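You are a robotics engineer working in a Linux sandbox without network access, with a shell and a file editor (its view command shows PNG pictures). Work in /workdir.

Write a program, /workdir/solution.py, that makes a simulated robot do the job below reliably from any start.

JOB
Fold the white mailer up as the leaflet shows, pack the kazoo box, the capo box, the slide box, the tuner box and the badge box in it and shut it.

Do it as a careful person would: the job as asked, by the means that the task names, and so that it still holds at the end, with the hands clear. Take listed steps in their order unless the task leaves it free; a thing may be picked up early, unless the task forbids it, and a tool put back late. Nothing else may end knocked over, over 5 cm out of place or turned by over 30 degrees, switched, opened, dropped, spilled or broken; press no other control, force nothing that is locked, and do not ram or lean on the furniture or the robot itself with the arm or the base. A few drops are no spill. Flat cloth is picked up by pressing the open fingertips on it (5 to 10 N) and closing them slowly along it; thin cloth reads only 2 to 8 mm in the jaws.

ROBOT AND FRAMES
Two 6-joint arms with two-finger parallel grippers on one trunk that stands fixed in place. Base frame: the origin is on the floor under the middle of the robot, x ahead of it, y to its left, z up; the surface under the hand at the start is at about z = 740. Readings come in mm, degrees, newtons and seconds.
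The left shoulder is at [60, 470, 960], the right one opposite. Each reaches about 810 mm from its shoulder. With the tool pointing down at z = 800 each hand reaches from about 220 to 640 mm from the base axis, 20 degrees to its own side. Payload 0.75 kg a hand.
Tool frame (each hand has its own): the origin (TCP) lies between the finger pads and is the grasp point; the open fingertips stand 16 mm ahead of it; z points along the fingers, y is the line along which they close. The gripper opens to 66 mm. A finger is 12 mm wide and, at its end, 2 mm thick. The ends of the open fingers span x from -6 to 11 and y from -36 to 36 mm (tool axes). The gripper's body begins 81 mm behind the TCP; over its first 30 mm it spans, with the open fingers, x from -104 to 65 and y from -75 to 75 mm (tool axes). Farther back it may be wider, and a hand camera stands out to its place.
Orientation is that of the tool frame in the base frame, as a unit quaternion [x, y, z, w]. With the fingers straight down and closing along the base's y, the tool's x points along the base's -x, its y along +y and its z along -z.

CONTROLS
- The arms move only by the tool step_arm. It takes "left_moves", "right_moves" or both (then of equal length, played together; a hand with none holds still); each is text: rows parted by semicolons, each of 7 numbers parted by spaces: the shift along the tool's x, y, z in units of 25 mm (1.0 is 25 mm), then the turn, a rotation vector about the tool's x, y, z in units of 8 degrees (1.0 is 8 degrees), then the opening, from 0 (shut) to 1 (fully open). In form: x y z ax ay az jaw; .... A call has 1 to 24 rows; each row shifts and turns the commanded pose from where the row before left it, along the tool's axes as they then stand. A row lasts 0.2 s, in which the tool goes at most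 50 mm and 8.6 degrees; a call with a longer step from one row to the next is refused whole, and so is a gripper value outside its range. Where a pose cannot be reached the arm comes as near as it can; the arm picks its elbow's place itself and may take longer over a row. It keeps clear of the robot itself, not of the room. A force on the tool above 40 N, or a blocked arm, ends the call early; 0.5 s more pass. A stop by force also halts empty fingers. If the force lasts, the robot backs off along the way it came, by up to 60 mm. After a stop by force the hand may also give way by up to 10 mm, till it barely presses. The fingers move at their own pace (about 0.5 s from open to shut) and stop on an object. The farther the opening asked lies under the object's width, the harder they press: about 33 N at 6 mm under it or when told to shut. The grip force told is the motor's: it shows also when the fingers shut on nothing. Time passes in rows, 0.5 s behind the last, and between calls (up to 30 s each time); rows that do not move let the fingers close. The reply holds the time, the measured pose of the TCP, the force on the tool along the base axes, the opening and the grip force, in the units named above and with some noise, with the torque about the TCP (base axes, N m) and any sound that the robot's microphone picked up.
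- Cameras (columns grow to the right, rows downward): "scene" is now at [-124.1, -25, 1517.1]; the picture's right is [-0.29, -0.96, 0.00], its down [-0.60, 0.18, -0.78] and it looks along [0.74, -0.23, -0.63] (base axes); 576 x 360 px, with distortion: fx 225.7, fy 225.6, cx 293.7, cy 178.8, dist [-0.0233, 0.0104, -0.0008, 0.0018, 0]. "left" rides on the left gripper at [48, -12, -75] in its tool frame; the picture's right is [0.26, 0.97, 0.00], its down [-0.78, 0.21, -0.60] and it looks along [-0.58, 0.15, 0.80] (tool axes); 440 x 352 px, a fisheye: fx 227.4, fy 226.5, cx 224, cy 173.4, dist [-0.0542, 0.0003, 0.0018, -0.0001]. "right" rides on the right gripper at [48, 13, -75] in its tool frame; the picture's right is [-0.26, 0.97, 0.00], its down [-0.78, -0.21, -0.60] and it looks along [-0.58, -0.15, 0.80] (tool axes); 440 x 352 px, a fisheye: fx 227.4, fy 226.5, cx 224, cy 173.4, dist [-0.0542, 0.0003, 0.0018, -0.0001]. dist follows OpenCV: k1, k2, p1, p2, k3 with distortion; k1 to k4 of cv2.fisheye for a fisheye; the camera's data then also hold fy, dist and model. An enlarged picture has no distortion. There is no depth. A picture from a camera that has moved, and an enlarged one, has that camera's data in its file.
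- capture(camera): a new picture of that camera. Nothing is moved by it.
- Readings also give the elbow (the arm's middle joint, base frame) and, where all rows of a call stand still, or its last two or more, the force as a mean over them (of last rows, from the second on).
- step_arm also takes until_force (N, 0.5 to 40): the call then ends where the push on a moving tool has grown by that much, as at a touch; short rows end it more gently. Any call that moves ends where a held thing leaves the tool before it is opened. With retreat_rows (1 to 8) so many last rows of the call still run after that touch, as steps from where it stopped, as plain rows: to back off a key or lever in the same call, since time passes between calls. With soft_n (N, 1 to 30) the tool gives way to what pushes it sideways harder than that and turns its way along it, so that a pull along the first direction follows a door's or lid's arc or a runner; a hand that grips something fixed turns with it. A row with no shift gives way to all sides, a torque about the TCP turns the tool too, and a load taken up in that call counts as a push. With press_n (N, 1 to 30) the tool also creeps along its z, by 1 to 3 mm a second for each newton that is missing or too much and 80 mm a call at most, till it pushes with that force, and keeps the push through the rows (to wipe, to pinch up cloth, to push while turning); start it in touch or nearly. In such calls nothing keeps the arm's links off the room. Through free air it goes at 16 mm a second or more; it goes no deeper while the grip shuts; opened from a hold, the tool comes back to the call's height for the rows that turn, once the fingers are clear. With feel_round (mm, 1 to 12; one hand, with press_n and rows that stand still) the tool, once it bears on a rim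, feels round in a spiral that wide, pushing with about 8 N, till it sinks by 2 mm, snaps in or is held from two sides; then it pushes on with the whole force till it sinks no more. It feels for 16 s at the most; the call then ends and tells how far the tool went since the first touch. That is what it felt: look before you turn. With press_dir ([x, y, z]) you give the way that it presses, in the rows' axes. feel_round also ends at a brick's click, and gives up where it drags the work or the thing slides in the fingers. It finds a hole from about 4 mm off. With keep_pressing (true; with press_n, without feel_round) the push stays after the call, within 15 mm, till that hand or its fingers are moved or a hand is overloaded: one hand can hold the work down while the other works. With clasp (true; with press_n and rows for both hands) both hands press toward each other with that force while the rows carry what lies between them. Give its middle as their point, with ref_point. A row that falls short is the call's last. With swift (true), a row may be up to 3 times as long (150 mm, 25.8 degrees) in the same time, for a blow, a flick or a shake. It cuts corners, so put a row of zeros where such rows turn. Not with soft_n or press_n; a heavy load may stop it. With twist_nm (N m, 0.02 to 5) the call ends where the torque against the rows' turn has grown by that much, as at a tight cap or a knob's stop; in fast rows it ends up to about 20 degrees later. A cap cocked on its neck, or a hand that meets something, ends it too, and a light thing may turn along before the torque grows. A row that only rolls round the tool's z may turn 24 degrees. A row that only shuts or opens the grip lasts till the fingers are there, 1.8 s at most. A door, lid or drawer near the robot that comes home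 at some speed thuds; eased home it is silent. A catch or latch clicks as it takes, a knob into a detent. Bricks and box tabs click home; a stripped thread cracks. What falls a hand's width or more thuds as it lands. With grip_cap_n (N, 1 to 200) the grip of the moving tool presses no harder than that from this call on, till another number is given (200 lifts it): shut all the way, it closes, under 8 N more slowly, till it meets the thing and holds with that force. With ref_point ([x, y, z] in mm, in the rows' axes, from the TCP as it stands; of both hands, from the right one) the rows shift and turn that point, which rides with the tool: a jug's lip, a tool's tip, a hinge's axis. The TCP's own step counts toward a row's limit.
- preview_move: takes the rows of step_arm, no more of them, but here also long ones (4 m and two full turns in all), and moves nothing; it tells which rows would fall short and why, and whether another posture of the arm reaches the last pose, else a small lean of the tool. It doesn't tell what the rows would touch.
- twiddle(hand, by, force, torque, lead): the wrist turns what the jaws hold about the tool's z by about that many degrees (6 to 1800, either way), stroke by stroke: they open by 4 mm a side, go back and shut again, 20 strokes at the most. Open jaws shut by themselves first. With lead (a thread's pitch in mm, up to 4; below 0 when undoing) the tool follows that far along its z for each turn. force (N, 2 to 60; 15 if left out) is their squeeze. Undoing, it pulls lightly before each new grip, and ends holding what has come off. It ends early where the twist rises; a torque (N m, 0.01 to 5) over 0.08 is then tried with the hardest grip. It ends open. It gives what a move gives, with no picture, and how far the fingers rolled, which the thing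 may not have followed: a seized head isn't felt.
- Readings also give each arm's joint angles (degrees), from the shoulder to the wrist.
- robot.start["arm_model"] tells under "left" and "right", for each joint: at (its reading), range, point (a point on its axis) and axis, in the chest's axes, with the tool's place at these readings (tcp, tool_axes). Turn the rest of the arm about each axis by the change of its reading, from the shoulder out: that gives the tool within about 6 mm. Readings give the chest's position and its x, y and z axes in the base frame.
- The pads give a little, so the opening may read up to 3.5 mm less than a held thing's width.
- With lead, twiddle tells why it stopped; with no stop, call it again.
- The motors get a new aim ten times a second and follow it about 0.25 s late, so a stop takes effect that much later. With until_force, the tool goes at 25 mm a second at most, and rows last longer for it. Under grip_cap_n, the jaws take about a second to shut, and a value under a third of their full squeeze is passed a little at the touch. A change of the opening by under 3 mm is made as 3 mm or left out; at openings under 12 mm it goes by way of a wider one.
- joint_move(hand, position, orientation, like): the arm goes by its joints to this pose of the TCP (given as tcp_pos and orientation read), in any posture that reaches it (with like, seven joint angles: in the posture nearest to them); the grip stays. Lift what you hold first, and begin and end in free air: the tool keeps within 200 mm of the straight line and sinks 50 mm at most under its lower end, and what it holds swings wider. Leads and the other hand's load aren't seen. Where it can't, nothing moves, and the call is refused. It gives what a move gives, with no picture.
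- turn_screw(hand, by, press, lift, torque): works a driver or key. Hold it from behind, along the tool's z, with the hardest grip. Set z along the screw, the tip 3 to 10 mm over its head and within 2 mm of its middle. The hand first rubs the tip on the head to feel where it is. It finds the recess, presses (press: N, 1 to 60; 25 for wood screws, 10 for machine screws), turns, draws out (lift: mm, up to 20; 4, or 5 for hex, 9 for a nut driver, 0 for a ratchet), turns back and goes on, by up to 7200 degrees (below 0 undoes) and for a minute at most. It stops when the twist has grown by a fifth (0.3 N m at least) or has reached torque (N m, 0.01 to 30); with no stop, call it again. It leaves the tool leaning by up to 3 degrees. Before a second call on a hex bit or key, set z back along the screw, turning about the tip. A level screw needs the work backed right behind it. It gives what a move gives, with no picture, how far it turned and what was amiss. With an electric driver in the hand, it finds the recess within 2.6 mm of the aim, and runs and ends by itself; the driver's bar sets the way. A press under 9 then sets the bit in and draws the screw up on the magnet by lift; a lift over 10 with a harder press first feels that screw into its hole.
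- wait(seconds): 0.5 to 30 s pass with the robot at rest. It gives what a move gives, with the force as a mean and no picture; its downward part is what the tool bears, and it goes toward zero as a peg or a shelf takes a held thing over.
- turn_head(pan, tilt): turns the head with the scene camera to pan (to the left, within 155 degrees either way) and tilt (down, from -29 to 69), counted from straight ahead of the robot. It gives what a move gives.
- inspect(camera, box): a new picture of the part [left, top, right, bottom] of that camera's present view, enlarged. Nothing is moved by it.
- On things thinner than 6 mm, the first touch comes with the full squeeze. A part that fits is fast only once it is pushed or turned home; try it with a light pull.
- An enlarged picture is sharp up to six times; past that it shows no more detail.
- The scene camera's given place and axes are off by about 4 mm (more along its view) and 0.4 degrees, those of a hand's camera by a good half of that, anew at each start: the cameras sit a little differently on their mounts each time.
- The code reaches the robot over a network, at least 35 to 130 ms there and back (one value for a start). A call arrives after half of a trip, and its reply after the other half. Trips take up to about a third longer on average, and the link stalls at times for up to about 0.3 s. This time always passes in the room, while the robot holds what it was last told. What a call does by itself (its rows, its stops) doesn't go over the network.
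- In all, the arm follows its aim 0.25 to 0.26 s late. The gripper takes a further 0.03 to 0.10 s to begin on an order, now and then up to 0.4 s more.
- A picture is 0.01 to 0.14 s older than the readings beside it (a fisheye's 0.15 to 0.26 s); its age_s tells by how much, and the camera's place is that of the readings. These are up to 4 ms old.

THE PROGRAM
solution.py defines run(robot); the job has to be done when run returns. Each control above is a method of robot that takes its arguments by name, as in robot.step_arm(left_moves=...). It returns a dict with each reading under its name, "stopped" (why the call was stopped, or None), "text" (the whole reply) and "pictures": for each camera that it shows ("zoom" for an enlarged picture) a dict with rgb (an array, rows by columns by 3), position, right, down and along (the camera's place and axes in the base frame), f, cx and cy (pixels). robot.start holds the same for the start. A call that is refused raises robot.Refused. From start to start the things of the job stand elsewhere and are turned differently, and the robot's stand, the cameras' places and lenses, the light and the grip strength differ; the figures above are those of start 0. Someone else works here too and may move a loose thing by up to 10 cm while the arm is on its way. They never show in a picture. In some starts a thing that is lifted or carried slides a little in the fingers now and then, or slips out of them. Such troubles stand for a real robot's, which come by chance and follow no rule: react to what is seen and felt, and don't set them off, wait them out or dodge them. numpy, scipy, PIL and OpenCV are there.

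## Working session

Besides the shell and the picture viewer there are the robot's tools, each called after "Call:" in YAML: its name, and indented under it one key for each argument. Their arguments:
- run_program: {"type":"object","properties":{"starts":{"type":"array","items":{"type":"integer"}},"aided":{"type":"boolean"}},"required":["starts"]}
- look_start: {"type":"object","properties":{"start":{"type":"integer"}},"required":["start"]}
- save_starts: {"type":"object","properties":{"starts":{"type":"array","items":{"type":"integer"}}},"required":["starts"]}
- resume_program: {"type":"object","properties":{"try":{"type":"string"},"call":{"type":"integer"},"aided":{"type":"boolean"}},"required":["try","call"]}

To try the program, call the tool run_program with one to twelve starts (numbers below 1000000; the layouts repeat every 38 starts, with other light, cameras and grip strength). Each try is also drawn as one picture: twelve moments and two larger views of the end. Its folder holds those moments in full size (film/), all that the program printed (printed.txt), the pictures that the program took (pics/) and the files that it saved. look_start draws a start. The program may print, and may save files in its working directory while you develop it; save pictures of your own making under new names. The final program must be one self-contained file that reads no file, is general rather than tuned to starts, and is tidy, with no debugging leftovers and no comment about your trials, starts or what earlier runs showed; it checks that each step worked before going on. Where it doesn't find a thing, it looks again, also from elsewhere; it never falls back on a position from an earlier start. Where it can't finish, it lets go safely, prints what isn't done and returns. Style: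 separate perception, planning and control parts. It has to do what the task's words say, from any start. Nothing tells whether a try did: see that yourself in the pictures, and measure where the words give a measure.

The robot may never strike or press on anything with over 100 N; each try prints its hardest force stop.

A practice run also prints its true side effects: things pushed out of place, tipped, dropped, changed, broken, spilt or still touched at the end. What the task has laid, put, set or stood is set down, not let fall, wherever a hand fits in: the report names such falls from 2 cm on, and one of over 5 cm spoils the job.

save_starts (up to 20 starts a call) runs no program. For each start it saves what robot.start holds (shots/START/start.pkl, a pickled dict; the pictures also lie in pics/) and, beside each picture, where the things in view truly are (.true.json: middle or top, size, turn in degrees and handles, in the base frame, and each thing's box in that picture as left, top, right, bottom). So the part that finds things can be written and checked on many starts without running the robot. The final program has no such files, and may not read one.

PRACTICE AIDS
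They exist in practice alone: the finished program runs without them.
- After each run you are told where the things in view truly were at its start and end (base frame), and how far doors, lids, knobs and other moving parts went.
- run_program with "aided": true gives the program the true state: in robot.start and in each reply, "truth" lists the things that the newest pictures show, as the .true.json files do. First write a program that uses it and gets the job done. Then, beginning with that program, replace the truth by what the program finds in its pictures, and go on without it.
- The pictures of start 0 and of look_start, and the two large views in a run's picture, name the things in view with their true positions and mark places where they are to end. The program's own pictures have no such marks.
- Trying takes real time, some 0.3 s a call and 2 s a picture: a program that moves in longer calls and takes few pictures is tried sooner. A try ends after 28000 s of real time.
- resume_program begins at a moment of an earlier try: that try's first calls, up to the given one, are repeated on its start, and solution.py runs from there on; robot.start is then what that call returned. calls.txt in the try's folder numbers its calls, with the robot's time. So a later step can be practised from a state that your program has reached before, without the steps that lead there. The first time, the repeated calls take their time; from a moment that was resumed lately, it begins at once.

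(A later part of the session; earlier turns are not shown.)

```bash
cd /workdir; cat dev/rig.py dev/fit0.py
```

```text
from base import *
import pickle,os
np.set_printoptions(suppress=True,linewidth=200,precision=1)
TIP=np.array([2.5,0,16.])
BODY=np.array([[x,y,z] for x in(-19,21) for y in(-75,75) for z in(-72,-97)]+[[-104,y,z] for y in(-22,22) for z in(-95,-118)]+[[65,y,z] for y in(-22,22) for z in(-72,-88)]+[[x,y,z] for x in(-35,35) for y in(-35,35) for z in(-130,-200)],float)
def FT(side,jaw=1.): return np.array([2.5,side*(33*jaw+.5),16.])
sd=lambda a:np.sin(np.radians(a)); cd=lambda a:np.cos(np.radians(a))
KJ=np.array([43,265,227,10,37,10.])
KD=np.array([2.9,4.4,5,1.,2.3,.45])
SAG=np.array([0,.175,.1,.5,.3,0]); F0=np.array([.155,.55,.45,.18,.28,.19]); F1=np.array([0,.42,0,0,0,0])
def grav(h,q):
    e,w,R=links(h,q); s=SGN[h]; S=shoulder(h); z=R[5][:,2]; t=np.zeros(6); ax=jac(h,q)[3:].T; pt=np.array([S,S,e,w,w,w])
    for k,m,p in ((2,.79,S+R[1]@[20,0,205]),(3,.74,e+(w-e)*.6),(6,.95,w+z*90)): t[:k]+=(np.cross(p-pt[:k],[0,0,-9.81*m])*ax[:k]).sum(1)/1000
    return t
def fused(r,h):
    q=joints(r,h); T=reading(r,h); P=fk(h,q); w=np.r_[[1/.25]*3,[1/.06]*3]; J=jac(h,q); J[:3]*=np.pi/180
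    e=np.r_[T[:3,3]-P[:3,3],vr(T[:3,:3]@P[:3,:3].T)]; A=np.vstack([J*w[:,None],np.eye(6)/.05])
    return q+np.linalg.lstsq(A,np.r_[e*w,np.zeros(6)],rcond=None)[0]
class Arm:
    def __init__(s,h,r):
        s.h=h; s.cal=np.zeros(12); s.jaw=1.; s.q=fused(r,h); s.qc=s.q-SAG*grav(h,s.q); s.dir=np.zeros(6); s.bias=np.zeros(6)
        s.F=np.zeros(3); s.Fp=TIP
    def command(s,q):
        T=fk(s.h,q); w=np.r_[s.F,np.cross(T[:3,:3]@s.Fp,s.F)]
        load=SAG*grav(s.h,q)-jac(s.h,q).T@w/1000/KD
        return q-load+s.dir*(F0+F1*np.abs(load))+s.bias
    def true(s,q): return H(None,s.cal[6:9])@fk(s.h,q+s.cal[:6])@H(None,s.cal[9:12])
    def solve(s,T,like=None,flip=None):
        q=ik(s.h,H(None,-s.cal[6:9])@T@H(None,-s.cal[9:12]),None if like is None else like+s.cal[:6],flip)
        return None if q is None else q-s.cal[:6]
def pose(p,z,y,off=TIP):
    z=unit(z); y=np.asarray(y,float); y=unit(y-z*(y@z)); R=np.array([np.cross(y,z),y,z]).T
    return H(R,np.asarray(p,float)-R@off)
class Rig:
    def __init__(s,robot):
        s.robot=robot; s.r=robot.start; s.a={h:Arm(h,s.r) for h in SGN}; s.n=0; s.fresh=[]
    def save(s,name,**k): pickle.dump((s.a,k,s.n,s.T),open(f'state_{name}.pkl','wb')); print('SAVED',name,'t',s.r['t'],'call',s.n)
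    def load(s,f): s.a,k,s.n0,s.T=pickle.load(open(f,'rb')); s.n=s.n0; return k
    def call(s,name,**k):
        s.n+=1; r=getattr(s.robot,name)(**k)
        if 'left_tcp_pos' in r: s.r=r
        x=[l for l in r.get('text','').split('\n') if any(w in l.lower() for w in('sound','click','heard','thud','microph'))]
        if x: print('  SOUND',r.get('t'),x,[k for k in r if 'sound' in k or 'hear' in k])
        return r
    def q(s,h): return fused(s.r,h)
    def now(s,h): return s.a[h].true(s.q(h))
    def goal(s,h): return s.a[h].true(s.a[h].q)
    def jrun(s,Q,jaws=None,comp=True,**k):
        """Q: hand -> list of wanted joint readings"""
        rows={}; n=max(len(v) for v in Q.values()); C={}
        for h,L in Q.items():
            a=s.a[h]; L=list(L)+[L[-1]]*(n-len(L)); C[h]=[]
            for i,q in enumerate(L):
                assert (q>LO+1).all() and (q<HI-2.5).all(),('limit',h,q)
                assert tf(a.true(q),BODY)[:,2].min()>744,('table',h,tf(a.true(q),BODY)[:,2].min())
                B=tf(a.true(q),BODY); assert not ((B[:,0]<185)&(B[:,2]<840)).any(),('platform',B[:,0].min())
                assert abs(q[4])>3,('singular',h,q)
                d=q-a.q
                if comp: a.dir=np.clip(a.dir+d/.12,-1,1)
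                a.q=q; C[h].append(a.command(q))
        J={h:(list(jaws[h])+[jaws[h][-1]]*n if jaws and h in jaws else [s.a[h].jaw]*n) for h in Q}
        R={h:[] for h in Q}
        for i in range(n):
            m=1
            for h in Q:
                D=inv(fk(h,s.a[h].qc))@fk(h,C[h][i]); m=max(m,int(max(np.linalg.norm(D[:3,3])/47,np.linalg.norm(vr(D[:3,:3]))/8.2))+1)
            for h in Q:
                a=s.a[h]; q0=a.qc
                for j in range(m):
                    q=q0+(C[h][i]-q0)*(j+1)/m; D=inv(fk(h,a.qc))@fk(h,q); a.qc=q; a.jaw=J[h][i]
                    R[h].append(' '.join('%.5f'%v for v in [*D[:3,3]/25,*vr(D[:3,:3])/8,a.jaw]))
        N=len(next(iter(R.values())))
        for i in range(0,N,24):
            r=s.call('step_arm',**{h+'_moves':';'.join(R[h][i:i+24]) for h in Q},**k)
            s.log=getattr(s,'log',[])+[(h,s.a[h].qc.copy(),s.q(h),s.a[h].q.copy(),s.a[h].dir.copy(),s.a[h].F.copy(),r[h+'_contact_force'],r[h+'_ft_torque'],joints(r,h),reading(r,h)) for h in Q if i+24>=N and not r['stopped']]
            if r['stopped']:
                print('STOP',r['stopped'][:100])
                for h in Q: s.a[h].qc=s.q(h); s.a[h].q=s.q(h); s.a[h].dir*=0
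                s.stops=getattr(s,'stops',0)+1
                if s.stops>3: raise RuntimeError
                return r
            extra=[l for l in r['text'].split('\n') if 'short' in l]
            if extra: print('  >>',r['t'],extra)
        return r
    def qs(s,h,P):
        a=s.a[h]; q=a.q; Q=[]
        for T in P:
            q=a.solve(T,q); assert q is not None,('reach',h,T[:3,3]); Q.append(q)
        return Q
    def seg(s,A,B,v,w=6):
        D=inv(A)@B; n=int(max(np.linalg.norm(D[:3,3])/v,np.linalg.norm(vr(D[:3,:3]))/w))+1
        return [lerp(A,B,(i+1)/n) for i in range(n)]
    def via(s,h,L,v=20,w=6):
        P=[]; A=s.goal(h)
        for B in L: P+=s.seg(A,B,v,w); A=B
        return P
    def line(s,h,*L,v=20,w=6,jaw=None,**k):
        return s.jrun({h:s.qs(h,s.via(h,L,v,w))},None if jaw is None else {h:[jaw]},**k)
    def jgo(s,h,T,flip=False,jaw=None):
        a=s.a[h]; q=a.solve(T,None,flip); assert q is not None,('reach',h,T[:3,3]); q0=a.q; n=int(np.abs(q-q0).max()/5)+1; a.bias*=0
        return s.jrun({h:[q0+(q-q0)*(i+1)/n for i in range(n)]},None if jaw is None else {h:[jaw]})
    def grip(s,h,jaw,n=3,**k): return s.jrun({h:[s.a[h].q]*n},{h:[jaw]},**k)
    def settle(s,h,n=2,tol=1.2):
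        a=s.a[h]
        for _ in range(n):
            e=a.q-s.q(h); D=inv(s.goal(h))@s.now(h)
            if np.linalg.norm(tf(D,TIP)-TIP)<tol and np.linalg.norm(vr(D[:3,:3]))<.6: break
            e=np.where(np.abs(e)>.06,e,0); same=e*a.dir>.9*np.abs(e)
            a.bias+=np.where(same,e*.7,0); a.dir=np.where(e!=0,np.sign(e),a.dir)
            s.jrun({h:[a.q]})
    def tip(s,h,M=np.eye(4),off=TIP): return tf(inv(M)@s.now(h),off)
    def zoom(s,P,half=32):
        if not hasattr(s,'sc'): s.sc=s.call('capture',camera='scene')['pictures']['scene']
        uv=project(s.sc,P); u=int(np.clip(uv[0],half*1.6,575-half*1.6)); v=int(np.clip(uv[1],half,359-half))
        r=s.call('inspect',camera='scene',box=[int(u-half*1.6),int(v-half),int(u+half*1.6),int(v+half)])
        s.truth(r); return r['pictures']['zoom']
    def truth(s,r):
        if not hasattr(s,'T'): s.T={}
        s.fresh=[]
        for t in r.get('truth') or []: s.T[t['name']]=t; s.fresh.append(t['name'])
    def angles(s):
        m=s.T['white mailer']
        old=getattr(s,'old',{}); s.old={n:t['now'] for n,t in s.T.items() if 'now' in t}
        return ' '.join('%s=%.0f'%(''.join(w[0] for w in n.split()[2:]),s.T[n]['now']) for n in sorted(s.fresh) if 'now' in s.T[n] and n.startswith('white') and abs(s.T[n]['now']-old.get(n,0))>.9)+' M=%.0f,%.0f,%.0f %.0f'%(*m['centre'],m['yaw'])+(' tilt %s'%m['tilt'] if m['tilt'] else '')
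    def M(s):
        m=s.T['white mailer']; return H(rz(m['yaw']),[*m['centre'][:2],740])
CAL24={'right':[1.18,.32,-.07,-2.8,1.29,1.96,7.4,1.12,1.41,1.47,1.81,1.11],'left':[-.72,-.1,.21,1.85,1.23,-.49,.46,2.51,.73,-.31,-2.06,3.48]}
def handzoom(g,h,off,half=36):
    p=g.robot.start['pictures'][h] if h in g.robot.start.get('pictures',{}) else pickle.load(open('/workdir/shots/24/start.pkl','rb'))['pictures'][h]
    s=SGN[h]; C=H(np.array([[-.26*s,.97,0],[-.78,-.21*s,-.6],[-.58,-.15*s,.8]]).T,[48,12.5*s,-75])
    u,v=lens(p,tf(inv(C),off)); r=g.call('inspect',camera=h,box=[int(u-half),int(v-half),int(u+half),int(v+half)]); g.truth(r); return r['pictures']['zoom']
from model import *
def state(g):
    A={n:g.T['white mailer '+n]['now'] for n in PAN if 'white mailer '+n in g.T}; M=g.M()
    P=[];Q=[]
    for n in PAN:
        k='white mailer '+n
        if k in g.fresh and n in CEN: P.append(tf(place(np.eye(4),A,n),[*CEN[n],1.5])[:2]); Q.append(g.T[k]['centre'][:2])
    if len(P)>2 and not os.environ.get('DRY'):
        P=np.array(P+[[0,0]]); Q=np.array(Q+[M[:2,3]]); p=P-P.mean(0); q=Q-Q.mean(0)
        y=np.degrees(np.arctan2((p[:,0]*q[:,1]-p[:,1]*q[:,0]).sum(),(p*q).sum())); y0=g.T['white mailer']['yaw']
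        M[:3,:3]=rz(y0+np.clip(wrap(y-y0),-.5,.5))
    return M,A
CEN={n:(np.min(v[3],0)+np.max(v[3],0))/2 for n,v in PAN.items() if n!='base'}
def rebase(g,h):
    a=g.a[h]; a.F=np.zeros(3); a.q=g.q(h); a.dir*=0; a.bias*=0; a.qc=a.command(a.q); T=fk(h,a.qc)
    g.call('joint_move',hand=h,position=T[:3,3].tolist(),orientation=Rot.from_matrix(T[:3,:3]).as_quat().tolist(),like=np.insert(a.qc,2,0).tolist())
def feasible(g,h,P,flip=False):
    a=g.a[h]; q=a.solve(P[0],None,flip); m=1e9; k=0
    for T in P:
        if q is None: return -1e9
        q=a.solve(T,q)
        if q is None: return -1e9
        m=min(m,(q-LO).min(),(HI-q).min()-2,abs(q[4])-12); B=tf(T,BODY); m=min(m,np.maximum(B[:,0]-185,B[:,2]-840).min(),B[:,2].min()-741); k=max(k,abs(q[5]))
    return m-.01*k
def look(g,n,half=40):
    M,A=state(g) if hasattr(g,'T') and 'white mailer' in g.T else (g.M(),{})
    g.zoom(tf(place(M,A,n),[*CEN[n],0]) if n!='base' else M[:3,3],half)
    if 'white mailer '+n not in g.fresh and n!='base': g.zoom(tf(place(M,A,n),[*CEN[n],0]),8)
    return state(g)
def ratchet(g,h,n,along,L,S=10,N=18,lean=42,top=0,th0=None,parts=2,amax=58):
    M,A=look(g,n); F=hinge(M,A,n,along); th=A[n] if th0 is None else th0; arm=g.a[h]
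    a=min(62.5-L*cd(th)-1.5*sd(th),amax); s=max(L*sd(th)-1.5,0); p0=-3.5 if th<5 else 0
    def stick(p):
        ey=np.array([-cd(p),sd(p)]); c=np.array([a,1.5])+s*np.array([sd(p),cd(p)]); b=c@ey
        return min(-b+np.sqrt(max(b*b-c@c+L*L,0))-.087*s,66)
    d1=(1.5+a*sd(top)+1.5*cd(top))/sd(top-lean) if top else 0
    ps=np.arange(p0,lean+.1,1.5)
    if th<50: path=[(p,max(stick(p),d1)) for p in ps]
    else: path=[(p,66+(max(d1,45)-66)*p/lean) for p in ps]
    if top: path+=[(lean,d) for d in np.arange(path[-1][1]-1,d1-.5,-1.)]
    def W(sg,x,z,p,d): return F@pose([x,0,z],[-sd(p),0,-cd(p)],[sg,0,0],FT(sg,d/66))
    sg=max((1,-1),key=lambda sg:feasible(g,h,[W(sg,a,80,p0,66)]+[W(sg,a,1,p,d) for p,d in path[::4]]))
    g.jgo(h,W(sg,a,95,p0,66),jaw=1.); g.line(h,W(sg,a,s+14,p0,66),v=12); g.settle(h); g.line(h,W(sg,a,1,p0,66),v=4)
    def rep(t):
        M,A=look(g,n); print('  ',t,g.tip(h,hinge(M,A,n,along),FT(sg,g.r[h+'_opening']/66)),F[:3,:3].T@g.r[h+'_contact_force'],g.r[h+'_opening'],g.r[h+'_finger_force'],'angle',A[n])
    arm.F=np.array([0,0,-N*.6]); arm.Fp=FT(sg,1)
    if th<5:
        for p in np.arange(p0,0,.6):
            g.jrun({h:g.qs(h,[W(sg,a,1,p,66)]*2)}); t=F[:3,1]@g.r[h+'_ft_torque']; print('   lev',p.round(1),'%.2f'%t,g.r[h+'_contact_force'][2],g.r[h+'_opening'])
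            if t<-.1: break
        path=[x for x in path if x[0]>p]
    else: g.grip(h,1.,n=2)
    arm.F=np.array([0,0,-N*1.])
    if not top: g.grip(h,45/66,n=3,grip_cap_n=S); rep('shut a=%.0f'%a)
    for part in np.array_split(np.array(path),parts):
        r=g.jrun({h:g.qs(h,[W(sg,a,1,p,d) for p,d in part])},{h:[(d-(12 if not top else 3))/66 for p,d in part]},grip_cap_n=S); rep(part[-1].round())
        if r['stopped']: break
    p=part[-1][0]; d=g.r[h+'_opening']; arm.F=np.array([0,0,-3.]); g.stops=0
    ds=np.linspace(d,66,int((66-d)/4)+2); g.jrun({h:g.qs(h,[W(sg,a,3,p,x) for x in [d]+list(ds)])},{h:[d/66]*2+list(ds/66)})
    arm.F=np.zeros(3); g.line(h,W(sg,a+4,100,p,66),v=15,jaw=1.)
    M,A=look(g,n); print('rest',n,A[n],M[:2,3])
def rep(g,h,t,n,*more):
    M,A=look(g,n); print('  ',t,'jaw %.0f %.0f'%(g.r[h+'_opening'],g.r[h+'_finger_force']),'F %.0f %.0f %.0f'%tuple(g.r[h+'_contact_force']),g.angles(),*more); return M,A
from base import *
def outline_pts(step=6):
    P=[];N=[]
    for a,b in zip(OUT,np.roll(OUT,-1,0)):
        L=np.linalg.norm(b-a)
        if L<14: continue
        t=(b-a)/L
        for s in np.arange(4,L-3.9,step): P.append(a+t*s); N.append([t[1],-t[0]])
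    return np.c_[P,np.full(len(P),3.)],np.c_[N,np.zeros(len(N))]
OP,ON=outline_pts()
def fit_flat(p,T,M,ranges=(30,20,12,8,5,3,3,3),dbg=None):
    """T camera pose guess, M mailer pose; returns camera pose"""
    im=p['rgb'].astype('f4'); g=im.min(2); mx=im.max(2)
    white=np.percentile(g,97)
    P0=tf(M,OP); N=ON@M[:3,:3].T; Tn=np.cross(N,[0,0,1])
    for R in ranges:
        P=P0
        uv=project(p,P,T); ut=project(p,P+Tn,T)-uv; un=project(p,P+N,T)-uv
        n=np.c_[ut[:,1],-ut[:,0]]; n/=np.linalg.norm(n,axis=1)[:,None]; n*=np.sign((n*un).sum(1))[:,None]
        s=np.arange(-R-3,R+3.01,.5); S=uv[:,None]+n[:,None]*s[None,:,None]
        v=sample(g,S); vm=sample(mx,S)
        sc=(v[:,:-12]+v[:,2:-10]+v[:,4:-8]-v[:,8:-4]-v[:,10:-2]-v[:,12:])/3
        gr=v[:,5:-7]-v[:,7:-5]
        ok=(v[:,1:-11]>.6*white)&(vm[:,11:-1]>55)
        score=np.where(ok,np.minimum(sc,2.5*gr),0)*(1-.3*np.abs(s[6:-6])/R)
        k=score.argmax(1); i=np.arange(len(k))
        hi=v[i,k+1]; lo=v[i,k+11]; d=s[k+6]+((np.clip((v[i[:,None],k[:,None]+np.arange(2,11)]-lo[:,None])/(hi-lo+1e-6)[:,None],0,1)).sum(1)-4.5)*.5
        Xc=tf(inv(T),P)
        good=(score[i,k]>40)&(uv[:,0]>4)&(uv[:,0]<im.shape[1]-5)&(uv[:,1]>4)&(uv[:,1]<im.shape[0]-5)&(Xc[:,2]>.55*np.linalg.norm(Xc,axis=1))
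        if good.sum()<20: return None
        tgt=(uv+n*d[:,None])[good]; n=n[good]; Pg=P[good]
        for it in range(4):
            f=lambda x:((project(p,Pg,T@H(rv(x[3:6]),x[:3]))-tgt)*n).sum(1)+x[6]
            e=f(np.zeros(7)); J=np.stack([(f(x*.01)-e)/.01 for x in np.eye(7)],1)
            if it==0: b=0
            e=e+b
            w=1/(1+(e/(R*.15))**2)
            A=J.T@(J*w[:,None])+np.diag([.02,.02,.02,.05,.05,.05,1 if R<6 else 1e4])*(R/3)**2
            x=-np.linalg.solve(A,J.T@(e*w)); T=T@H(rv(x[3:6]),x[:3]); b+=x[6]
    cov=np.linalg.inv(A)*.3**2
    if dbg is not None:
        o=cv2.resize(p['rgb'][...,::-1],None,fx=2,fy=2,interpolation=cv2.INTER_CUBIC).copy()
        for q in project(p,Pg,T): cv2.circle(o,(int(q[0]*2+1),int(q[1]*2+1)),1,(0,0,255),-1)
        dbg.append(o)
    return T,int((np.abs(e)<.7).sum()),int(good.sum()),float(np.median(np.abs(e))),b,np.sqrt(np.diag(cov)),(Pg,tgt,n,e)
```

```bash
cd /workdir; cat dev/ops.py
```

```text
from rig import *
def fake(g,n=None,th=0,dx=0,dy=0,dyaw=0):
    if not os.environ.get('DRY'): return
    m=g.T['white mailer']; m['centre'][0]+=dx; m['centre'][1]+=dy; m['yaw']+=dyaw
    if n: g.T.setdefault('white mailer '+n,{})['now']=th if th<50 or n.endswith('ear') else th+15
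def drag(g,h,dx,dy,dyaw=0,N=8,jaw=0.,at=(0,0),pr=False):
    M,A=look(g,'base'); arm=g.a[h]; c=tf(M,[*at,0]); o=c[:2]-shoulder(h)[:2]; y=np.r_[-o[1],o[0],0]
    def W(t,z): return pose([c[0]+dx*t,c[1]+dy*t,740+z],[0,0,-1],rz(dyaw*t)@y)
    g.jgo(h,W(0,90),jaw=jaw); g.line(h,W(0,10),v=12); g.settle(h); g.line(h,W(0,1),v=4)
    arm.F=np.array([0,0,-N*1.]); arm.Fp=TIP; g.grip(h,jaw,2)
    for t in (.5,1):
        g.line(h,W(t,1),v=5,w=1.5)
        if pr: print('   drag',g.r[h+'_contact_force'],g.tip(h)-tf(W(t,1),TIP))
    arm.F=np.zeros(3); g.line(h,W(1,90),v=12); fake(g,dx=dx,dy=dy); M2,A=look(g,'base'); print('drag',(M2-M)[:2,3],vr(M2[:3,:3]@M[:3,:3].T)[2].round(1),'->',M2[:2,3])
def edge(L,th): return np.array([-L*cd(th)-1.5*sd(th),1.5+L*sd(th)-1.5*cd(th)])
def contact(L,a,th,p):
    """opening at which the outer finger touches the flap"""
    e=np.array([-cd(p),sd(p)]); w=np.array([sd(p),cd(p)]); v=edge(L,th)-[a,3]
    d=v@e-.087*max(v@w,0); n=np.array([-sd(th),-cd(th)])
    return d if th-p<95 else (1.5-np.array([a,1.5])@n)/(e@n)
def room(L,a,th,p):
    v=edge(L,th)+3*np.array([sd(th),cd(th)])-[a,3]; return v@[-cd(p),sd(p)]+.087*(v@[sd(p),cd(p)])
def plan_cycle(L,th,top,lean,amax=14):
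    a=min(64-L*cd(th)-1.5*sd(th),L+9)
    if th<43:
        a=min(a-2.5,amax); s=max(L*sd(th)-3,0); path=[]
        for p in np.arange(0,lean+.1,1.5):
            e=np.array([-cd(p),sd(p)]); c=np.array([a,1.5])+s*np.array([sd(p),cd(p)]); b=c@e
            path.append((p,min(-b+np.sqrt(max(b*b-c@c+L*L,0))-.087*s,66)))
        return a,path
    path=[]
    for t in np.arange(th,top+.1,3.):
        r=min(.62*L,a*.75); tip=np.array([-r*cd(t),1.5+r*sd(t)])+1.5*np.array([-sd(t),-cd(t)])-[a,3]
        p=np.clip(min((t-max(th,60))*.8,np.degrees(np.arctan2(tip[1],-tip[0]))),0,46)
        if t>120:
            while room(L,a,t,p)<2 and p<46: p+=.5
            if room(L,a,t,p)<0: break
        path.append((p,min(contact(L,a,t,p),66)))
    return a,path
def cycle(g,h,n,along,L,top=175,S=11,N=17,lean=55,th=None,frame=None,show=0,ang=None,amax=14):
    M,A=look(g,n); F=hinge(M,{},frame or n,along); ang=ang or (lambda A:A.get(n,0)); th=ang(A) if th is None else th; arm=g.a[h]
    a,path=plan_cycle(L,th,top,lean,amax); flat=th<5; lift=th<43; p0=-6.5 if flat else 0
    def pad(o,d): return FT(o[0],d/66)+[-6*np.sign(o[1]),0,0]
    def W(o,x,z,p,d):
        R=pose([0,0,0],[-sd(p),0,-cd(p)],[o[0],0,0])[:3,:3]@ry(o[1]); return F@H(R,[x,0,z]-R@pad(o,d))
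    sg=max([(s,b) for s in (1,-1) for b in (0,8,-8,16,-16,24,-24)],key=lambda sg:min(feasible(g,h,[W(sg,a,80,p0,66)]+[W(sg,a,1,p,d) for p,d in path if p<47]),4)-abs(sg[1])*.01)
    path=[x for x in path if tf(W(sg,a,1,*x),BODY)[:,2].min()>745]
    def say(t):
        M,A=look(g,n); print('  ',t,g.tip(h,hinge(M,A,frame or n,along),pad(sg,g.r[h+'_opening'])),F[:3,:3].T@g.r[h+'_contact_force'],g.r[h+'_opening'],g.r[h+'_finger_force'],'angle %.0f'%ang(A))
    a0=a if lift else a-10
    g.jgo(h,W(sg,a0,95,p0,66),jaw=1.); g.line(h,W(sg,a0,L*sd(th)+(18 if flat else 12),p0,66),v=12); g.settle(h)
    if not lift: g.line(h,W(sg,a0,9,0,66),W(sg,a,9,0,66),v=5)
    if flat:
        lev=lambda p:W(sg,a,-2-66*sd(p),p,66)
        g.line(h,lev(p0),v=4); arm.F=np.array([0,0,-N*.8]); arm.Fp=TIP; ts=[]
        for p in np.arange(p0,2,.5):
            g.jrun({h:g.qs(h,[lev(p)]*(1 if ts else 3))}); ts.append(F[:3,1]@g.r[h+'_ft_torque']); drop=max(ts)-ts[-1]
            if drop>.7 or drop>.35 and ts[-2]-ts[-1]<.08: break
        print('   level',p.round(1),(np.array(ts)*100).round()); path=[(x+p+2.6,y) for x,y in [(x,path[0][1]) for x in (-2,-1)]+path]
    else: g.line(h,W(sg,a,1,p0,66),v=4)
    arm.F=np.array([0,0,-N*1.]); arm.Fp=pad(sg,66)
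    if not flat: g.grip(h,1.,n=2)
    if lift:
        g.grip(h,45/66,n=3 if S>8 else 7,grip_cap_n=S)
        if show: say('shut')
    for part in np.array_split(np.array(path),max(show,1)):
        r=g.jrun({h:g.qs(h,[W(sg,a,1,p,d) for p,d in part])},{h:[max(d-(12 if lift else 1),0)/66 for p,d in part]},grip_cap_n=S if lift else 30)
        say(part[-1].round())
        if r['stopped']: break
    p=part[-1][0]; d=g.r[h+'_opening']; arm.F=np.array([0,0,-N*.7]); g.stops=0
    back=[(p,d)]+[(x,y) for x,y in path[::-2] if y>d]
    if lift: back=[(p,x) for x in np.arange(min(d,65),66,3.)]; back+=[(x,66) for x in np.arange(p,5,-5)]
    back+=[(back[-1][0],66)]; back=[(min(x,45+y/8),y) for x,y in back]
    g.jrun({h:g.qs(h,[W(sg,a,1,*x) for x in back])},{h:[x[1]/66 for x in back]})
    arm.F=np.zeros(3); g.line(h,W(sg,a-2,6,5,66),W(sg,a-4,100,5,66),v=12,jaw=1.)
    fake(g,n,th*.6+22)
    M2,A=look(g,n); print('cycle',n,'a=%.0f'%a,sg,'%.0f -> %.0f'%(th,ang(A)),'moved',(M2-M)[:2,3],'call',g.n); return ang(A)
def fold(g,h,n,along,L,goal,top,lean=52,**k):
    M,A=look(g,n); th=(k.get('ang') or (lambda A:A.get(n,0)))(A)
    for i in range(7):
        if th>=goal: break
        th=cycle(g,h,n,along,L,top,lean=33 if th<5 else lean,**k)
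def ear(g,h,n,top=158,d=42,dep=13):
    M,A=look(g,n); s=-1 if 'left' in n else 1; t=-1 if 'front' in n else 1; e0=A.get(n,0)
    side=n.split()[0]+' side'; B={**A,side:83}; c=[s*(156.8-dep/2),t*(88.2+d),1.5]; M2=H(None,(tf(place(M,A,n),c)-tf(place(M,B,n),c))*[1,1,0])@M
    def W(o,e,dep,jaw=0):
        return place(M2,{**B,n:e},n)@pose([s*(156.8-dep),t*(88.2+d),1.5],[-s,0,0],[0,0,o])
    o=max((1,-1),key=lambda o:feasible(g,h,[W(o,e0,-50)]+[W(o,e,dep) for e in np.arange(e0,top+1,10)]))
    g.jgo(h,W(o,e0,-60),jaw=.4); g.line(h,W(o,e0,dep),v=8); g.settle(h); g.grip(h,0,n=5,grip_cap_n=15)
    g.jrun({h:g.qs(h,[W(o,x,dep) for x in np.arange(e0+4,top+1,4)])}); rep(g,h,top,n)
    e=.56*(top-14); g.jrun({h:g.qs(h,[W(o,x,dep) for x in np.arange(top,e-1,-6)])})
    g.grip(h,.35); g.line(h,W(o,e,-60),v=10); fake(g,n,e); rep(g,h,n,n)
def hold(g,h,F,u,along,lean,N):
    a=g.a[h]; W=lambda z:F@pose([u+max(z,0)*.2,-along,z],[-sd(lean),0,-cd(lean)],[0,1,0])
    g.jgo(h,W(100),jaw=0.); g.line(h,W(10),v=12); g.settle(h); g.line(h,W(1),v=4); a.F=np.array([0,0,-N*1.]); a.Fp=TIP; g.grip(h,0,2)
    return W(110)
def roll(g,tilt=40,xl=55,xr=-50):
    L,R='left','right'; M,A=look(g,'front wall'); F=hinge(M,{},'front wall',0)
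    up=hold(g,R,F,125,10,20,18); M,A=look(g,'front wall'); F=hinge(M,{},'front wall',0)
    W=lambda u,z:F@pose([u,-xl,z],[sd(tilt),0,-cd(tilt)],[0,1,0])
    g.jgo(L,W(-140,110),jaw=0.); g.line(L,W(-128,40),W(-125,10),v=12); g.settle(L)
    arc=lambda a,b:[W(-r*cd(p),1.5+r*sd(p)) for p in np.arange(a,b+1,10) for r in [np.interp(p,[5,25,50,75,100],[92,85,75,72,78])]]
    for P in ([W(-92,10)],arc(15,25),arc(35,55),arc(60,80),arc(90,100),[W(30,73),W(40,63)],[W(42,55)]):
        g.line(L,*P,v=5); rep(g,L,'roll','front wall',g.tip(L,F))
    g.a[R].F=np.zeros(3); g.line(R,up,v=12); M,A=rep(g,L,'off','front wall')
    g.save('roll',F=F)
def tuckin(g,x=-60,beta=15,uB=36):
    R='right'; M,A=look(g,'front wall'); F=hinge(M,{},'front wall',0); a=g.a[R]
    def W(o,u,z,d):
        Rr=rx(beta)@pose([0,0,0],[0,0,-1],[o,0,0])[:3,:3]; return F@H(Rr,[u,-x,z]-Rr@FT(o,d/66))
    if tf(inv(F)@W(1,0,0,66),[0,0,-100])[1]<-x: beta=-beta
    path=[(uB,62),(uB,45),(uB,32),(30,26),(22,22),(15,20),(10,20)]
    dd=lambda u:min(66,2*(u-3.4))
    o=max((1,-1),key=lambda o:feasible(g,R,[W(o,uB,120,66)]+[W(o,u,z,dd(u)) for u,z in path])+(3 if tf(inv(F)@W(o,0,0,66),[-104,0,0])[1]>-x else -30))
    g.jgo(R,W(o,uB,130,66),jaw=1.); g.line(R,W(o,uB,75,66),v=10); g.settle(R)
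    for u,z in path:
        g.line(R,W(o,u,z,dd(u)),v=3,jaw=dd(u)/66); g.grip(R,dd(u)/66,2); rep(g,R,'tuck','front wall',g.tip(R,F,FT(o,g.r[R+'_opening']/66)))
    g.grip(R,0,5,grip_cap_n=200); rep(g,R,'shut','front wall')
    return lambda u,z,d:W(o,u,z,d)
def pinch_side(g,h,n,y,beta,ang=92,dep=24,N=8):
    M,A=look(g,n); s=-1 if 'left' in n else 1; P=place(M,{n:ang},n)
    def W(o,dep): return P@pose([s*(158.8-dep),y,1.5],[-s*cd(beta),-sd(beta),0],[0,0,o])
    o=max((1,-1),key=lambda o:feasible(g,h,[W(o,-60),W(o,dep)])+(3 if tf(inv(M)@W(o,0),[-104,0,0])[1]>y else -30))
    g.jgo(h,W(o,-60),jaw=.8); g.line(h,W(o,dep),v=10); g.settle(h); g.grip(h,0,n=6,grip_cap_n=200)
    a=g.a[h]; a.F=np.array([0,0,-N*1.]); a.Fp=TIP; g.grip(h,0,2); rep(g,h,'pinch',n)
    def off(): a.F=np.zeros(3); g.grip(h,.7); g.line(h,W(o,-70),v=12)
    return off
def roll2(g,tilt=33,xl=72):
    L,R='left','right'; off=pinch_side(g,R,'right side',55,25); M,A=look(g,'front wall'); F=hinge(M,{},'front wall',0)
    W=lambda u,z:F@pose([u,-xl,z],[sd(tilt),0,-cd(tilt)],[0,1,0]); rho=A['inner wall']+A.get('wall top',0)
    ue,ze=-53-61*cd(rho),1.5+61*sd(rho); u0=ue-5+(ze-11.3)*.445
    g.jgo(L,W(-140,110),jaw=0.); g.line(L,W(-130,40),W(u0-15,9),v=12); g.settle(L)
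    arc=lambda a,b:[W(-r*cd(p),1.5+r*sd(p)) for p in np.arange(a,b+1,10) for r in [np.interp(p,[20,50,100],[94,86,88])]]
    top=lambda a,b,r=40:[W(3-r*cd(t)-4*sd(t),57+r*sd(t)-4*cd(t)) for t in np.arange(a,b+1,10)]
    for i,P in enumerate(([W(u0+3,9)],[W(u0+11,22)]+arc(22,32),arc(42,62),arc(72,92),top(135,155),top(165,185),top(195,215))):
        if i==5: g.a[L].F=np.array([0,0,-5.]); g.a[L].Fp=TIP
        g.line(L,*P,v=5); rep(g,L,'roll','front wall',g.tip(L,F),tf(inv(F)@g.goal(L),TIP))
    g.save('roll',F=F)
    off(); rep(g,L,'off','front wall')
    g.save('off',F=F)
    return W
def tuckin(g,leave,x=-50,beta=0):
    R='right'; M,A=look(g,'front wall'); F=hinge(M,{},'front wall',0); a=g.a[R]
    def W(o,u,z,p,d):
        Rr=rx(beta)@pose([0,0,0],[-sd(p),0,-cd(p)],[o,0,0])[:3,:3]; return F@H(Rr,[u,-x,z]-Rr@FT(o,d/66))
    land=[(48,50,25,66),(47,40,25,66),(44,31,22,66)]
    path=[(37,21,15,54),(27,13,10,36),(18,10,5,20),(9,10,0,9)]
    o=max((1,-1),key=lambda o:feasible(g,R,[W(o,60,120,25,66)]+[W(o,*p) for p in land+path])+(3 if tf(inv(F)@W(o,0,0,0,66),[-104,0,0])[1]>-x else -30))
    g.jgo(R,W(o,75,115,25,66),jaw=1.); g.line(R,W(o,49,75,25,66),v=10); g.settle(R)
    say=lambda t:rep(g,R,t,'front wall',g.tip(R,F,FT(o,g.r[R+'_opening']/66)))
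    g.line(R,*[W(o,*p) for p in land],v=4); say('land'); leave(); say('left off')
    for p,q in zip(land[-1:]+path,path):
        P=np.linspace(p,q,5)[1:]; g.jrun({R:g.qs(R,[W(o,*k) for k in P])},{R:P[:,3]/66}); say('tuck')
    g.grip(R,0,5,grip_cap_n=200); say('shut')
    return lambda *p:W(o,*p)
def pinch_side(g,h,n,y,beta,ang=71,dep=24,N=8):
    M,A=look(g,n); s=-1 if 'left' in n else 1; now=[ang]
    def W(o,dep,ang): return place(M,{n:ang},n)@pose([s*(158.8-dep),y,1.5],[-s*cd(beta),-sd(beta),0],[0,0,o])
    o=max((1,-1),key=lambda o:feasible(g,h,[W(o,-60,ang),W(o,dep,ang),W(o,dep,92)])+(3 if tf(inv(M)@W(o,0,90),[-104,0,0])[1]>y else -30))
    g.jgo(h,W(o,-60,ang),jaw=.8); g.line(h,W(o,dep,ang),v=10); g.settle(h); g.grip(h,0,n=6,grip_cap_n=200)
    a=g.a[h]; a.F=np.array([0,0,-N*1.]); a.Fp=TIP; g.grip(h,0,2); rep(g,h,'pinch',n)
    def to(x): g.jrun({h:g.qs(h,[W(o,dep,t) for t in np.linspace(now[0],x,8)])}); now[0]=x
    def off(): a.F=np.zeros(3); g.grip(h,.7); g.line(h,W(o,-70,now[0]),v=12)
    return to,off
def roll2(g,tilt=33,xl=72):
    L,R='left','right'; to,off=pinch_side(g,R,'right side',55,25); M,A=look(g,'front wall'); F=hinge(M,{},'front wall',0)
    W=lambda u,z:F@pose([u,-xl,z],[sd(tilt),0,-cd(tilt)],[0,1,0]); rho=A['inner wall']+A.get('wall top',0)
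    ue,ze=-53-61*cd(rho),1.5+61*sd(rho); u0=ue-5+(ze-11.3)*.445
    g.jgo(L,W(-140,110),jaw=0.); g.line(L,W(-130,40),W(u0-15,9),v=12); g.settle(L)
    arc=lambda a,b:[W(-r*cd(p),1.5+r*sd(p)) for p in np.arange(a,b+1,10) for r in [np.interp(p,[20,35,50,75,100],[92,83,78,78,86])]]
    top=lambda a,b,r=40:[W(3-r*cd(t)-4*sd(t),57+r*sd(t)-4*cd(t)) for t in np.arange(a,b+1,10)]
    for i,P in enumerate(([W(u0+3,9),W(u0+11,22)]+arc(22,32),arc(42,62),arc(72,82),arc(92,102),top(135,155),top(165,185),top(195,215))):
        if i==3: to(92); rep(g,L,'erect','front wall')
        if i==5: g.a[L].F=np.array([0,0,-5.]); g.a[L].Fp=TIP
        g.line(L,*P,v=5); M,A=rep(g,L,'roll','front wall',g.tip(L,F),tf(inv(F)@g.goal(L),TIP))
        if i==2 and A['front wall']<30 and not os.environ.get('DRY'): raise RuntimeError
    g.save('roll',F=F)
    off(); rep(g,L,'off','front wall')
    g.save('off',F=F)
    return W
def carry(g,h,x,y,yaw,n='right side',at=10):
    M,A=look(g,'base'); s=-1 if 'left' in n else 1; M2=H(rz(yaw),[x,y,740])
    def W(o,M,dep): return place(M,{n:89},n)@pose([s*(158.8-dep),at,1.5],[-s*cd(o[1]),-sd(o[1]),0],[0,0,o[0]])
    Ms=g.seg(M,M2,12,3)
    o=max([(a,b) for a in(1,-1) for b in(0,15,-15,30,-30)],key=lambda o:min(feasible(g,h,[W(o,M,-60)]+[W(o,m,22) for m in Ms]+[W(o,M2,-60)]),8)-abs(o[1])*.01)
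    g.jgo(h,W(o,M,-60),jaw=.5); g.line(h,W(o,M,22),v=10); g.settle(h); g.grip(h,0,n=5,grip_cap_n=200)
    g.jrun({h:g.qs(h,[W(o,m,22) for m in Ms])}); g.settle(h); g.grip(h,.4); g.line(h,W(o,M2,-60),v=12)
    m=g.T['white mailer']; fake(g,dx=x-m['centre'][0],dy=y-m['centre'][1],dyaw=yaw-m['yaw']); rep(g,h,'carried','base')
SLOT={'kazoo box':(-68,5),'capo box':(-4,32),'slide box':(62,38),'tuner box':(62,-32),'badge box':(-4,-38)}
def shift(g,h,name,to,yaw,high):
    g.zoom(g.T[name]['centre'],12); b=g.T[name]; c=np.array([*b['centre'][:2],b['foot_top_z'][0]]); w=b['size'][1]
    W=lambda p,a,z:pose(np.add(p,[0,0,6+z]),[0,0,-1],[-sd(a),cd(a),0])
    def best(p,a): return max((a,a+180),key=lambda a:feasible(g,h,[W(p,a,0),W(p,a,high)]))
    a0,a1=best(c,b['yaw']),best(to,yaw); jaw=min(w+18,66)/66
    g.jgo(h,W(c,a0,high),jaw=jaw); g.line(h,W(c,a0,30),v=12); g.settle(h); g.line(h,W(c,a0,0),v=6); g.grip(h,0,6,grip_cap_n=15)
    g.line(h,W(c,a0,high),v=10); o=g.r[h+'_opening']; g.jgo(h,W(to,a1,high)); g.line(h,W(to,a1,25),v=10); g.settle(h); g.line(h,W(to,a1,-1),v=4)
    g.grip(h,(w+12)/66); g.line(h,W(to,a1,high),v=12)
    if os.environ.get('DRY'): b['centre'][:2]=to[:2]; b['yaw']=yaw; b['foot_top_z'][0]=to[2]
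    g.zoom(to,14); b=g.T[name]; print(h,name,o,np.array(b['centre'][:2])-to[:2],wrap(2*(b['yaw']-yaw))/2,b['tilt'])
def home(g,h): g.jgo(h,pose([300,-300*SGN[h],960],[0,0,-1],[0,1,0]))
def lidrep(g,h,t,*more):
    M,A=state(g); g.zoom(tf(M,[0,100,70]),45); miss=[n for n in ('back wall','lid','lid flap') if 'white mailer '+n not in g.fresh]; s=g.angles()
    for n in miss:
        if 'white mailer '+n not in g.fresh: M,A=state(g); g.zoom(tf(place(M,A,n),[*CEN[n],0]),8); s+=' | '+g.angles().split('M=')[0]
    print('  ',t,'jaw %.0f'%g.r[h+'_opening'],'F %.0f %.0f %.0f'%tuple(g.r[h+'_contact_force']),s,*more); return state(g)
def liftlid(g,h='right',steps=(20,45,70,90),t0=25,t1=-45,k=.12):
    M,A=look(g,'lid'); n='right lid wing'
    def W(o,b,dep=0):
        P=place(M,{'back wall':b,'lid':k*b,n:90},n); t=max(t0-b*(1+k),t1); c=tf(P,[126,255,1.5]); z=M[:3,:3]@[0,-sd(t),-cd(t)]
        return pose(c-z*dep,z,M[:3,0]*o,np.array([2.5,0,8]))
    o=max((1,-1),key=lambda o:feasible(g,h,[W(o,0,70)]+[W(o,b) for b in range(0,steps[-1]+1,10)])); print('o',o)
    g.jgo(h,W(o,0,70),jaw=.4); g.line(h,W(o,0),v=8); g.settle(h); g.grip(h,0,5,grip_cap_n=20); b0=0
    for b in steps:
        g.jrun({h:g.qs(h,[W(o,x) for x in np.arange(b0+2.5,b+.1,2.5)])}); b0=b; lidrep(g,h,b)
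    return lambda b,dep=0:W(o,b,dep)
def pin(g,h,x,y,z,tilt=35,N=12):
    M,A=look(g,'base'); a=g.a[h]
    W=lambda dz,dy=0:M@pose([x,y+dy,z+dz],[0,sd(tilt),-cd(tilt)],[1,0,0])
    g.jgo(h,W(90,-20),jaw=0.); g.line(h,W(10),v=12); g.settle(h); g.line(h,W(-1),v=4); a.F=np.array([0,0,-N*1.]); a.Fp=TIP; g.grip(h,0,2)
    return W
def lidpt(M,b,l,s,off=0): return tf(place(M,{'back wall':b,'lid':l},'lid'),[0,144.6+s,-off])
def pusher(M,b,l,s,tau,off=0,x=0):
    return pose(lidpt(M,b,l,s,off)+M[:3,0]*x,M[:3,:3]@[0,-sd(tau),-cd(tau)],M[:3,0],TIP+[-5,0,0])
def pusher(M,b,l,s,tau,off=0,x=0):
    return pose(lidpt(M,b,l,s,off)+M[:3,0]*x,M[:3,:3]@[0,-sd(tau),-cd(tau)],-M[:3,0],TIP+[5,0,0])
def clampW(M,y,tilt): return lambda dep,dy=0:M@pose([106.5,y+dy,53.5-dep],[0,sd(tilt),-cd(tilt)],[1,0,0])
def clamp(g,h,y=-45,tilt=42,N=12):
    M,A=look(g,'base'); a=g.a[h]; W=clampW(M,y,tilt)
    g.jgo(h,W(-70,-30),jaw=.45); g.line(h,W(-12,-10),v=12); g.settle(h); g.line(h,W(20),v=6); g.grip(h,0,5,grip_cap_n=200); a.F=np.array([0,0,-N*1.]); a.Fp=TIP; g.grip(h,0,2)
    return W
def unclamp(g,h,W):
    g.a[h].F=np.zeros(3); g.grip(h,.3); g.line(h,W(-25,-35),W(-40,-120),v=12)
def liftlid(g,h='right',steps=(20,45,70,90),t0=20,t1=-10,k=.12):
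    M,A=look(g,'lid'); n='right lid wing'
    def W(o,b,dep=0):
        P=place(M,{'back wall':b,'lid':k*b,n:90},n); t=t0+(t1-t0)*b/90; c=tf(P,[126,255,1.5]); z=M[:3,:3]@[0,-sd(t),-cd(t)]
        return pose(c-z*dep,z,M[:3,0]*o,np.array([2.5,0,8]))
    o=max((1,-1),key=lambda o:feasible(g,h,[W(o,0,70)]+[W(o,b) for b in range(0,steps[-1]+1,10)])); print('o',o)
    g.jgo(h,W(o,0,70),jaw=.4); g.line(h,W(o,0),v=8); g.settle(h); g.grip(h,0,5,grip_cap_n=12); b0=0
    for b in steps:
        g.jrun({h:g.qs(h,[W(o,x) for x in np.arange(b0+2.5,b+.1,2.5)])}); b0=b; lidrep(g,h,b)
    return lambda b,dep=0:W(o,b,dep)
def flatten(g,h,n,top=184,r=40,lean=15):
    M,A=look(g,n); s=-1 if 'left' in n else 1; e0=A[n]; side=n.split()[0]+' side'
    def W(o,e,up=0):
        c=tf(place(M,{side:89,n:e},n),[s*156.8,88.2+r,-8]); return pose(c+[0,0,up],M[:3,:3]@[0,-sd(lean),-cd(lean)],M[:3,0]*o,TIP-[0,0,18])
    o=max((1,-1),key=lambda o:feasible(g,h,[W(o,e,0) for e in np.arange(e0-15,top,10)])+(20 if o==-1 else 0))
    g.jgo(h,W(o,e0-16,70),jaw=0.); g.line(h,W(o,e0-16),v=10); g.settle(h)
    g.jrun({h:g.qs(h,[W(o,e) for e in np.linspace(e0-10,top,16)])}); rep(g,h,'flat',n)
    g.jrun({h:g.qs(h,[W(o,e) for e in np.linspace(top,85,9)]+[W(o,85,z) for z in(10,25,45,70)])}); rep(g,h,'rest',n)
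def flappt(M,b,l,f,r,off=0): return tf(place(M,{'back wall':b,'lid':l,'lid flap':f},'lid flap'),[0,317.6+r,-off])
def tucker(M,b,l,f,r,off=0,tau=55,x=30):
    return pose(flappt(M,b,l,f,r,off)+M[:3,0]*x,M[:3,:3]@[0,sd(tau),-cd(tau)],M[:3,0],TIP+[3,0,0])
def sweep(g,h='right'):
    M,A=look(g,'lid'); b,l=A['back wall'],A['lid']
    g.jgo(h,H(None,[0,0,60])@pusher(M,b,l,260,70,20),jaw=0.); g.line(h,pusher(M,b,l,215,70,30),pusher(M,b,l,145,70,15),v=12); g.settle(h)
    for P in ([(b+5,l+2,145,70),(50,8,145,66)],[(62,13,140,62),(76,18,110,60)],[(88,22,60,55),(91,35,50,40)],[(92,50,50,25)],[(92,66,55,15)]):
        g.line(h,*[pusher(M,*p) for p in P],v=8,w=4); lidrep(g,h,P[-1])
def stopW(M,x=30,tau=55): return lambda y,z:pose(tf(M,[x,y,z]),M[:3,:3]@[0,sd(tau),-cd(tau)],M[:3,0],TIP+[3,0,0])
def liftlid(g,h='right',top=100):
    fake(g,'lid flap',58)
    M,A=look(g,'lid flap'); n='lid flap'; f=A[n]
    def W(o,b,dep=18):
        l=max(b-90,0); P=place(M,{'back wall':b-l,'lid':l,n:f-12*min(b/70,1)},n)
        up=place(M,{'back wall':b},'back wall')[:3,1]*min(b/20,1)*2
        return H(None,up)@P@pose([0,363.5-dep,1.5],[-sd(o[1]),-cd(o[1]),0],[0,0,o[0]])
    o=max([(a,b) for a in(1,-1) for b in(0,15,30,40)],key=lambda o:min(10,feasible(g,h,[W(o,0,-60)]+[W(o,b) for b in range(0,top+6,10)]))-.01*o[1]); print('o',o)
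    g.jgo(h,W(o,0,-60),jaw=.45); g.line(h,W(o,0),v=8); g.settle(h); g.grip(h,0,5,grip_cap_n=15); b0=0
    for b in (45,80,top):
        g.jrun({h:g.qs(h,[W(o,x) for x in np.arange(b0+2.5,b+.1,2.5)])}); b0=b; g.settle(h,1); lidrep(g,h,b)
    g.jrun({h:g.qs(h,[W(o,x) for x in np.arange(top-3,32,-3)])}); g.grip(h,.4); g.line(h,W(o,33,-50),v=10); fake(g,'back wall',30); lidrep(g,h,'off')
def close(g):
    L,R='left','right'; h=R; M,A=look(g,'lid'); b,l=A['back wall'],A['lid']; S=stopW(M,20,48)
    g.jgo(L,S(-150,110),jaw=0.); g.line(L,S(-108,30),v=10); g.settle(L); g.line(L,S(-95,30),v=4)
    g.jgo(h,H(None,[0,0,90])@pusher(M,b,l,260,70,20),jaw=0.); g.line(h,pusher(M,b,l,215,70,30),pusher(M,b,l,145,70,15),v=12); g.settle(h)
    for P in ([(b+5,l+2,145,70),(50,4,145,66),(62,6,140,62),(80,8,120,60)],[(88,14,70,58),(91,28,60,45)],[(92,50,60,25)],[(91,60,80,12),(91,65,100,10)]):
        g.line(h,*[pusher(M,*p) for p in P],v=8,w=4); g.settle(h,1); lidrep(g,h,P[-1],tf(inv(M)@g.now(R),TIP)-tf(inv(M)@g.goal(R),TIP))
    g.save('c0')
def tuck2(g):
    L,R='left','right'; h=R; M,A=look(g,'lid'); S=stopW(M,20,48)
    def T(l,s,d,tau=52): return pose(tf(place(M,{'back wall':89,'lid':l},'lid'),[20,144.6+s,1.5+d]),M[:3,:3]@[0,sd(tau),-cd(tau)],M[:3,0])
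    g.line(L,S(-150,50),T(65,220,30),v=10); g.settle(L)
    g.line(L,T(65,178,30),v=4); g.settle(L,1); lidrep(g,L,'flap');  g.line(L,T(65,163,29),v=4); g.settle(L,1); lidrep(g,L,'flap')
    for l2,s,d in ((75,165,24),(81,169,17)):
        P=g.via(R,[pusher(M,91,l2,100,10)],2); Q=g.via(L,[T(l2,s,d)],3)
        g.jrun({R:g.qs(R,P),L:g.qs(L,Q)}); lidrep(g,h,l2)
    g.line(L,S(-140,100),v=10); lidrep(g,h,'left off'); g.save('c1')
    g.line(R,pusher(M,91,90,100,5),pusher(M,91,90,100,5,-8),v=3); lidrep(g,h,'down')
    g.line(R,pusher(M,91,90,100,5,60),v=3); lidrep(g,h,'up'); g.call('wait',seconds=20); lidrep(g,h,'later')
```

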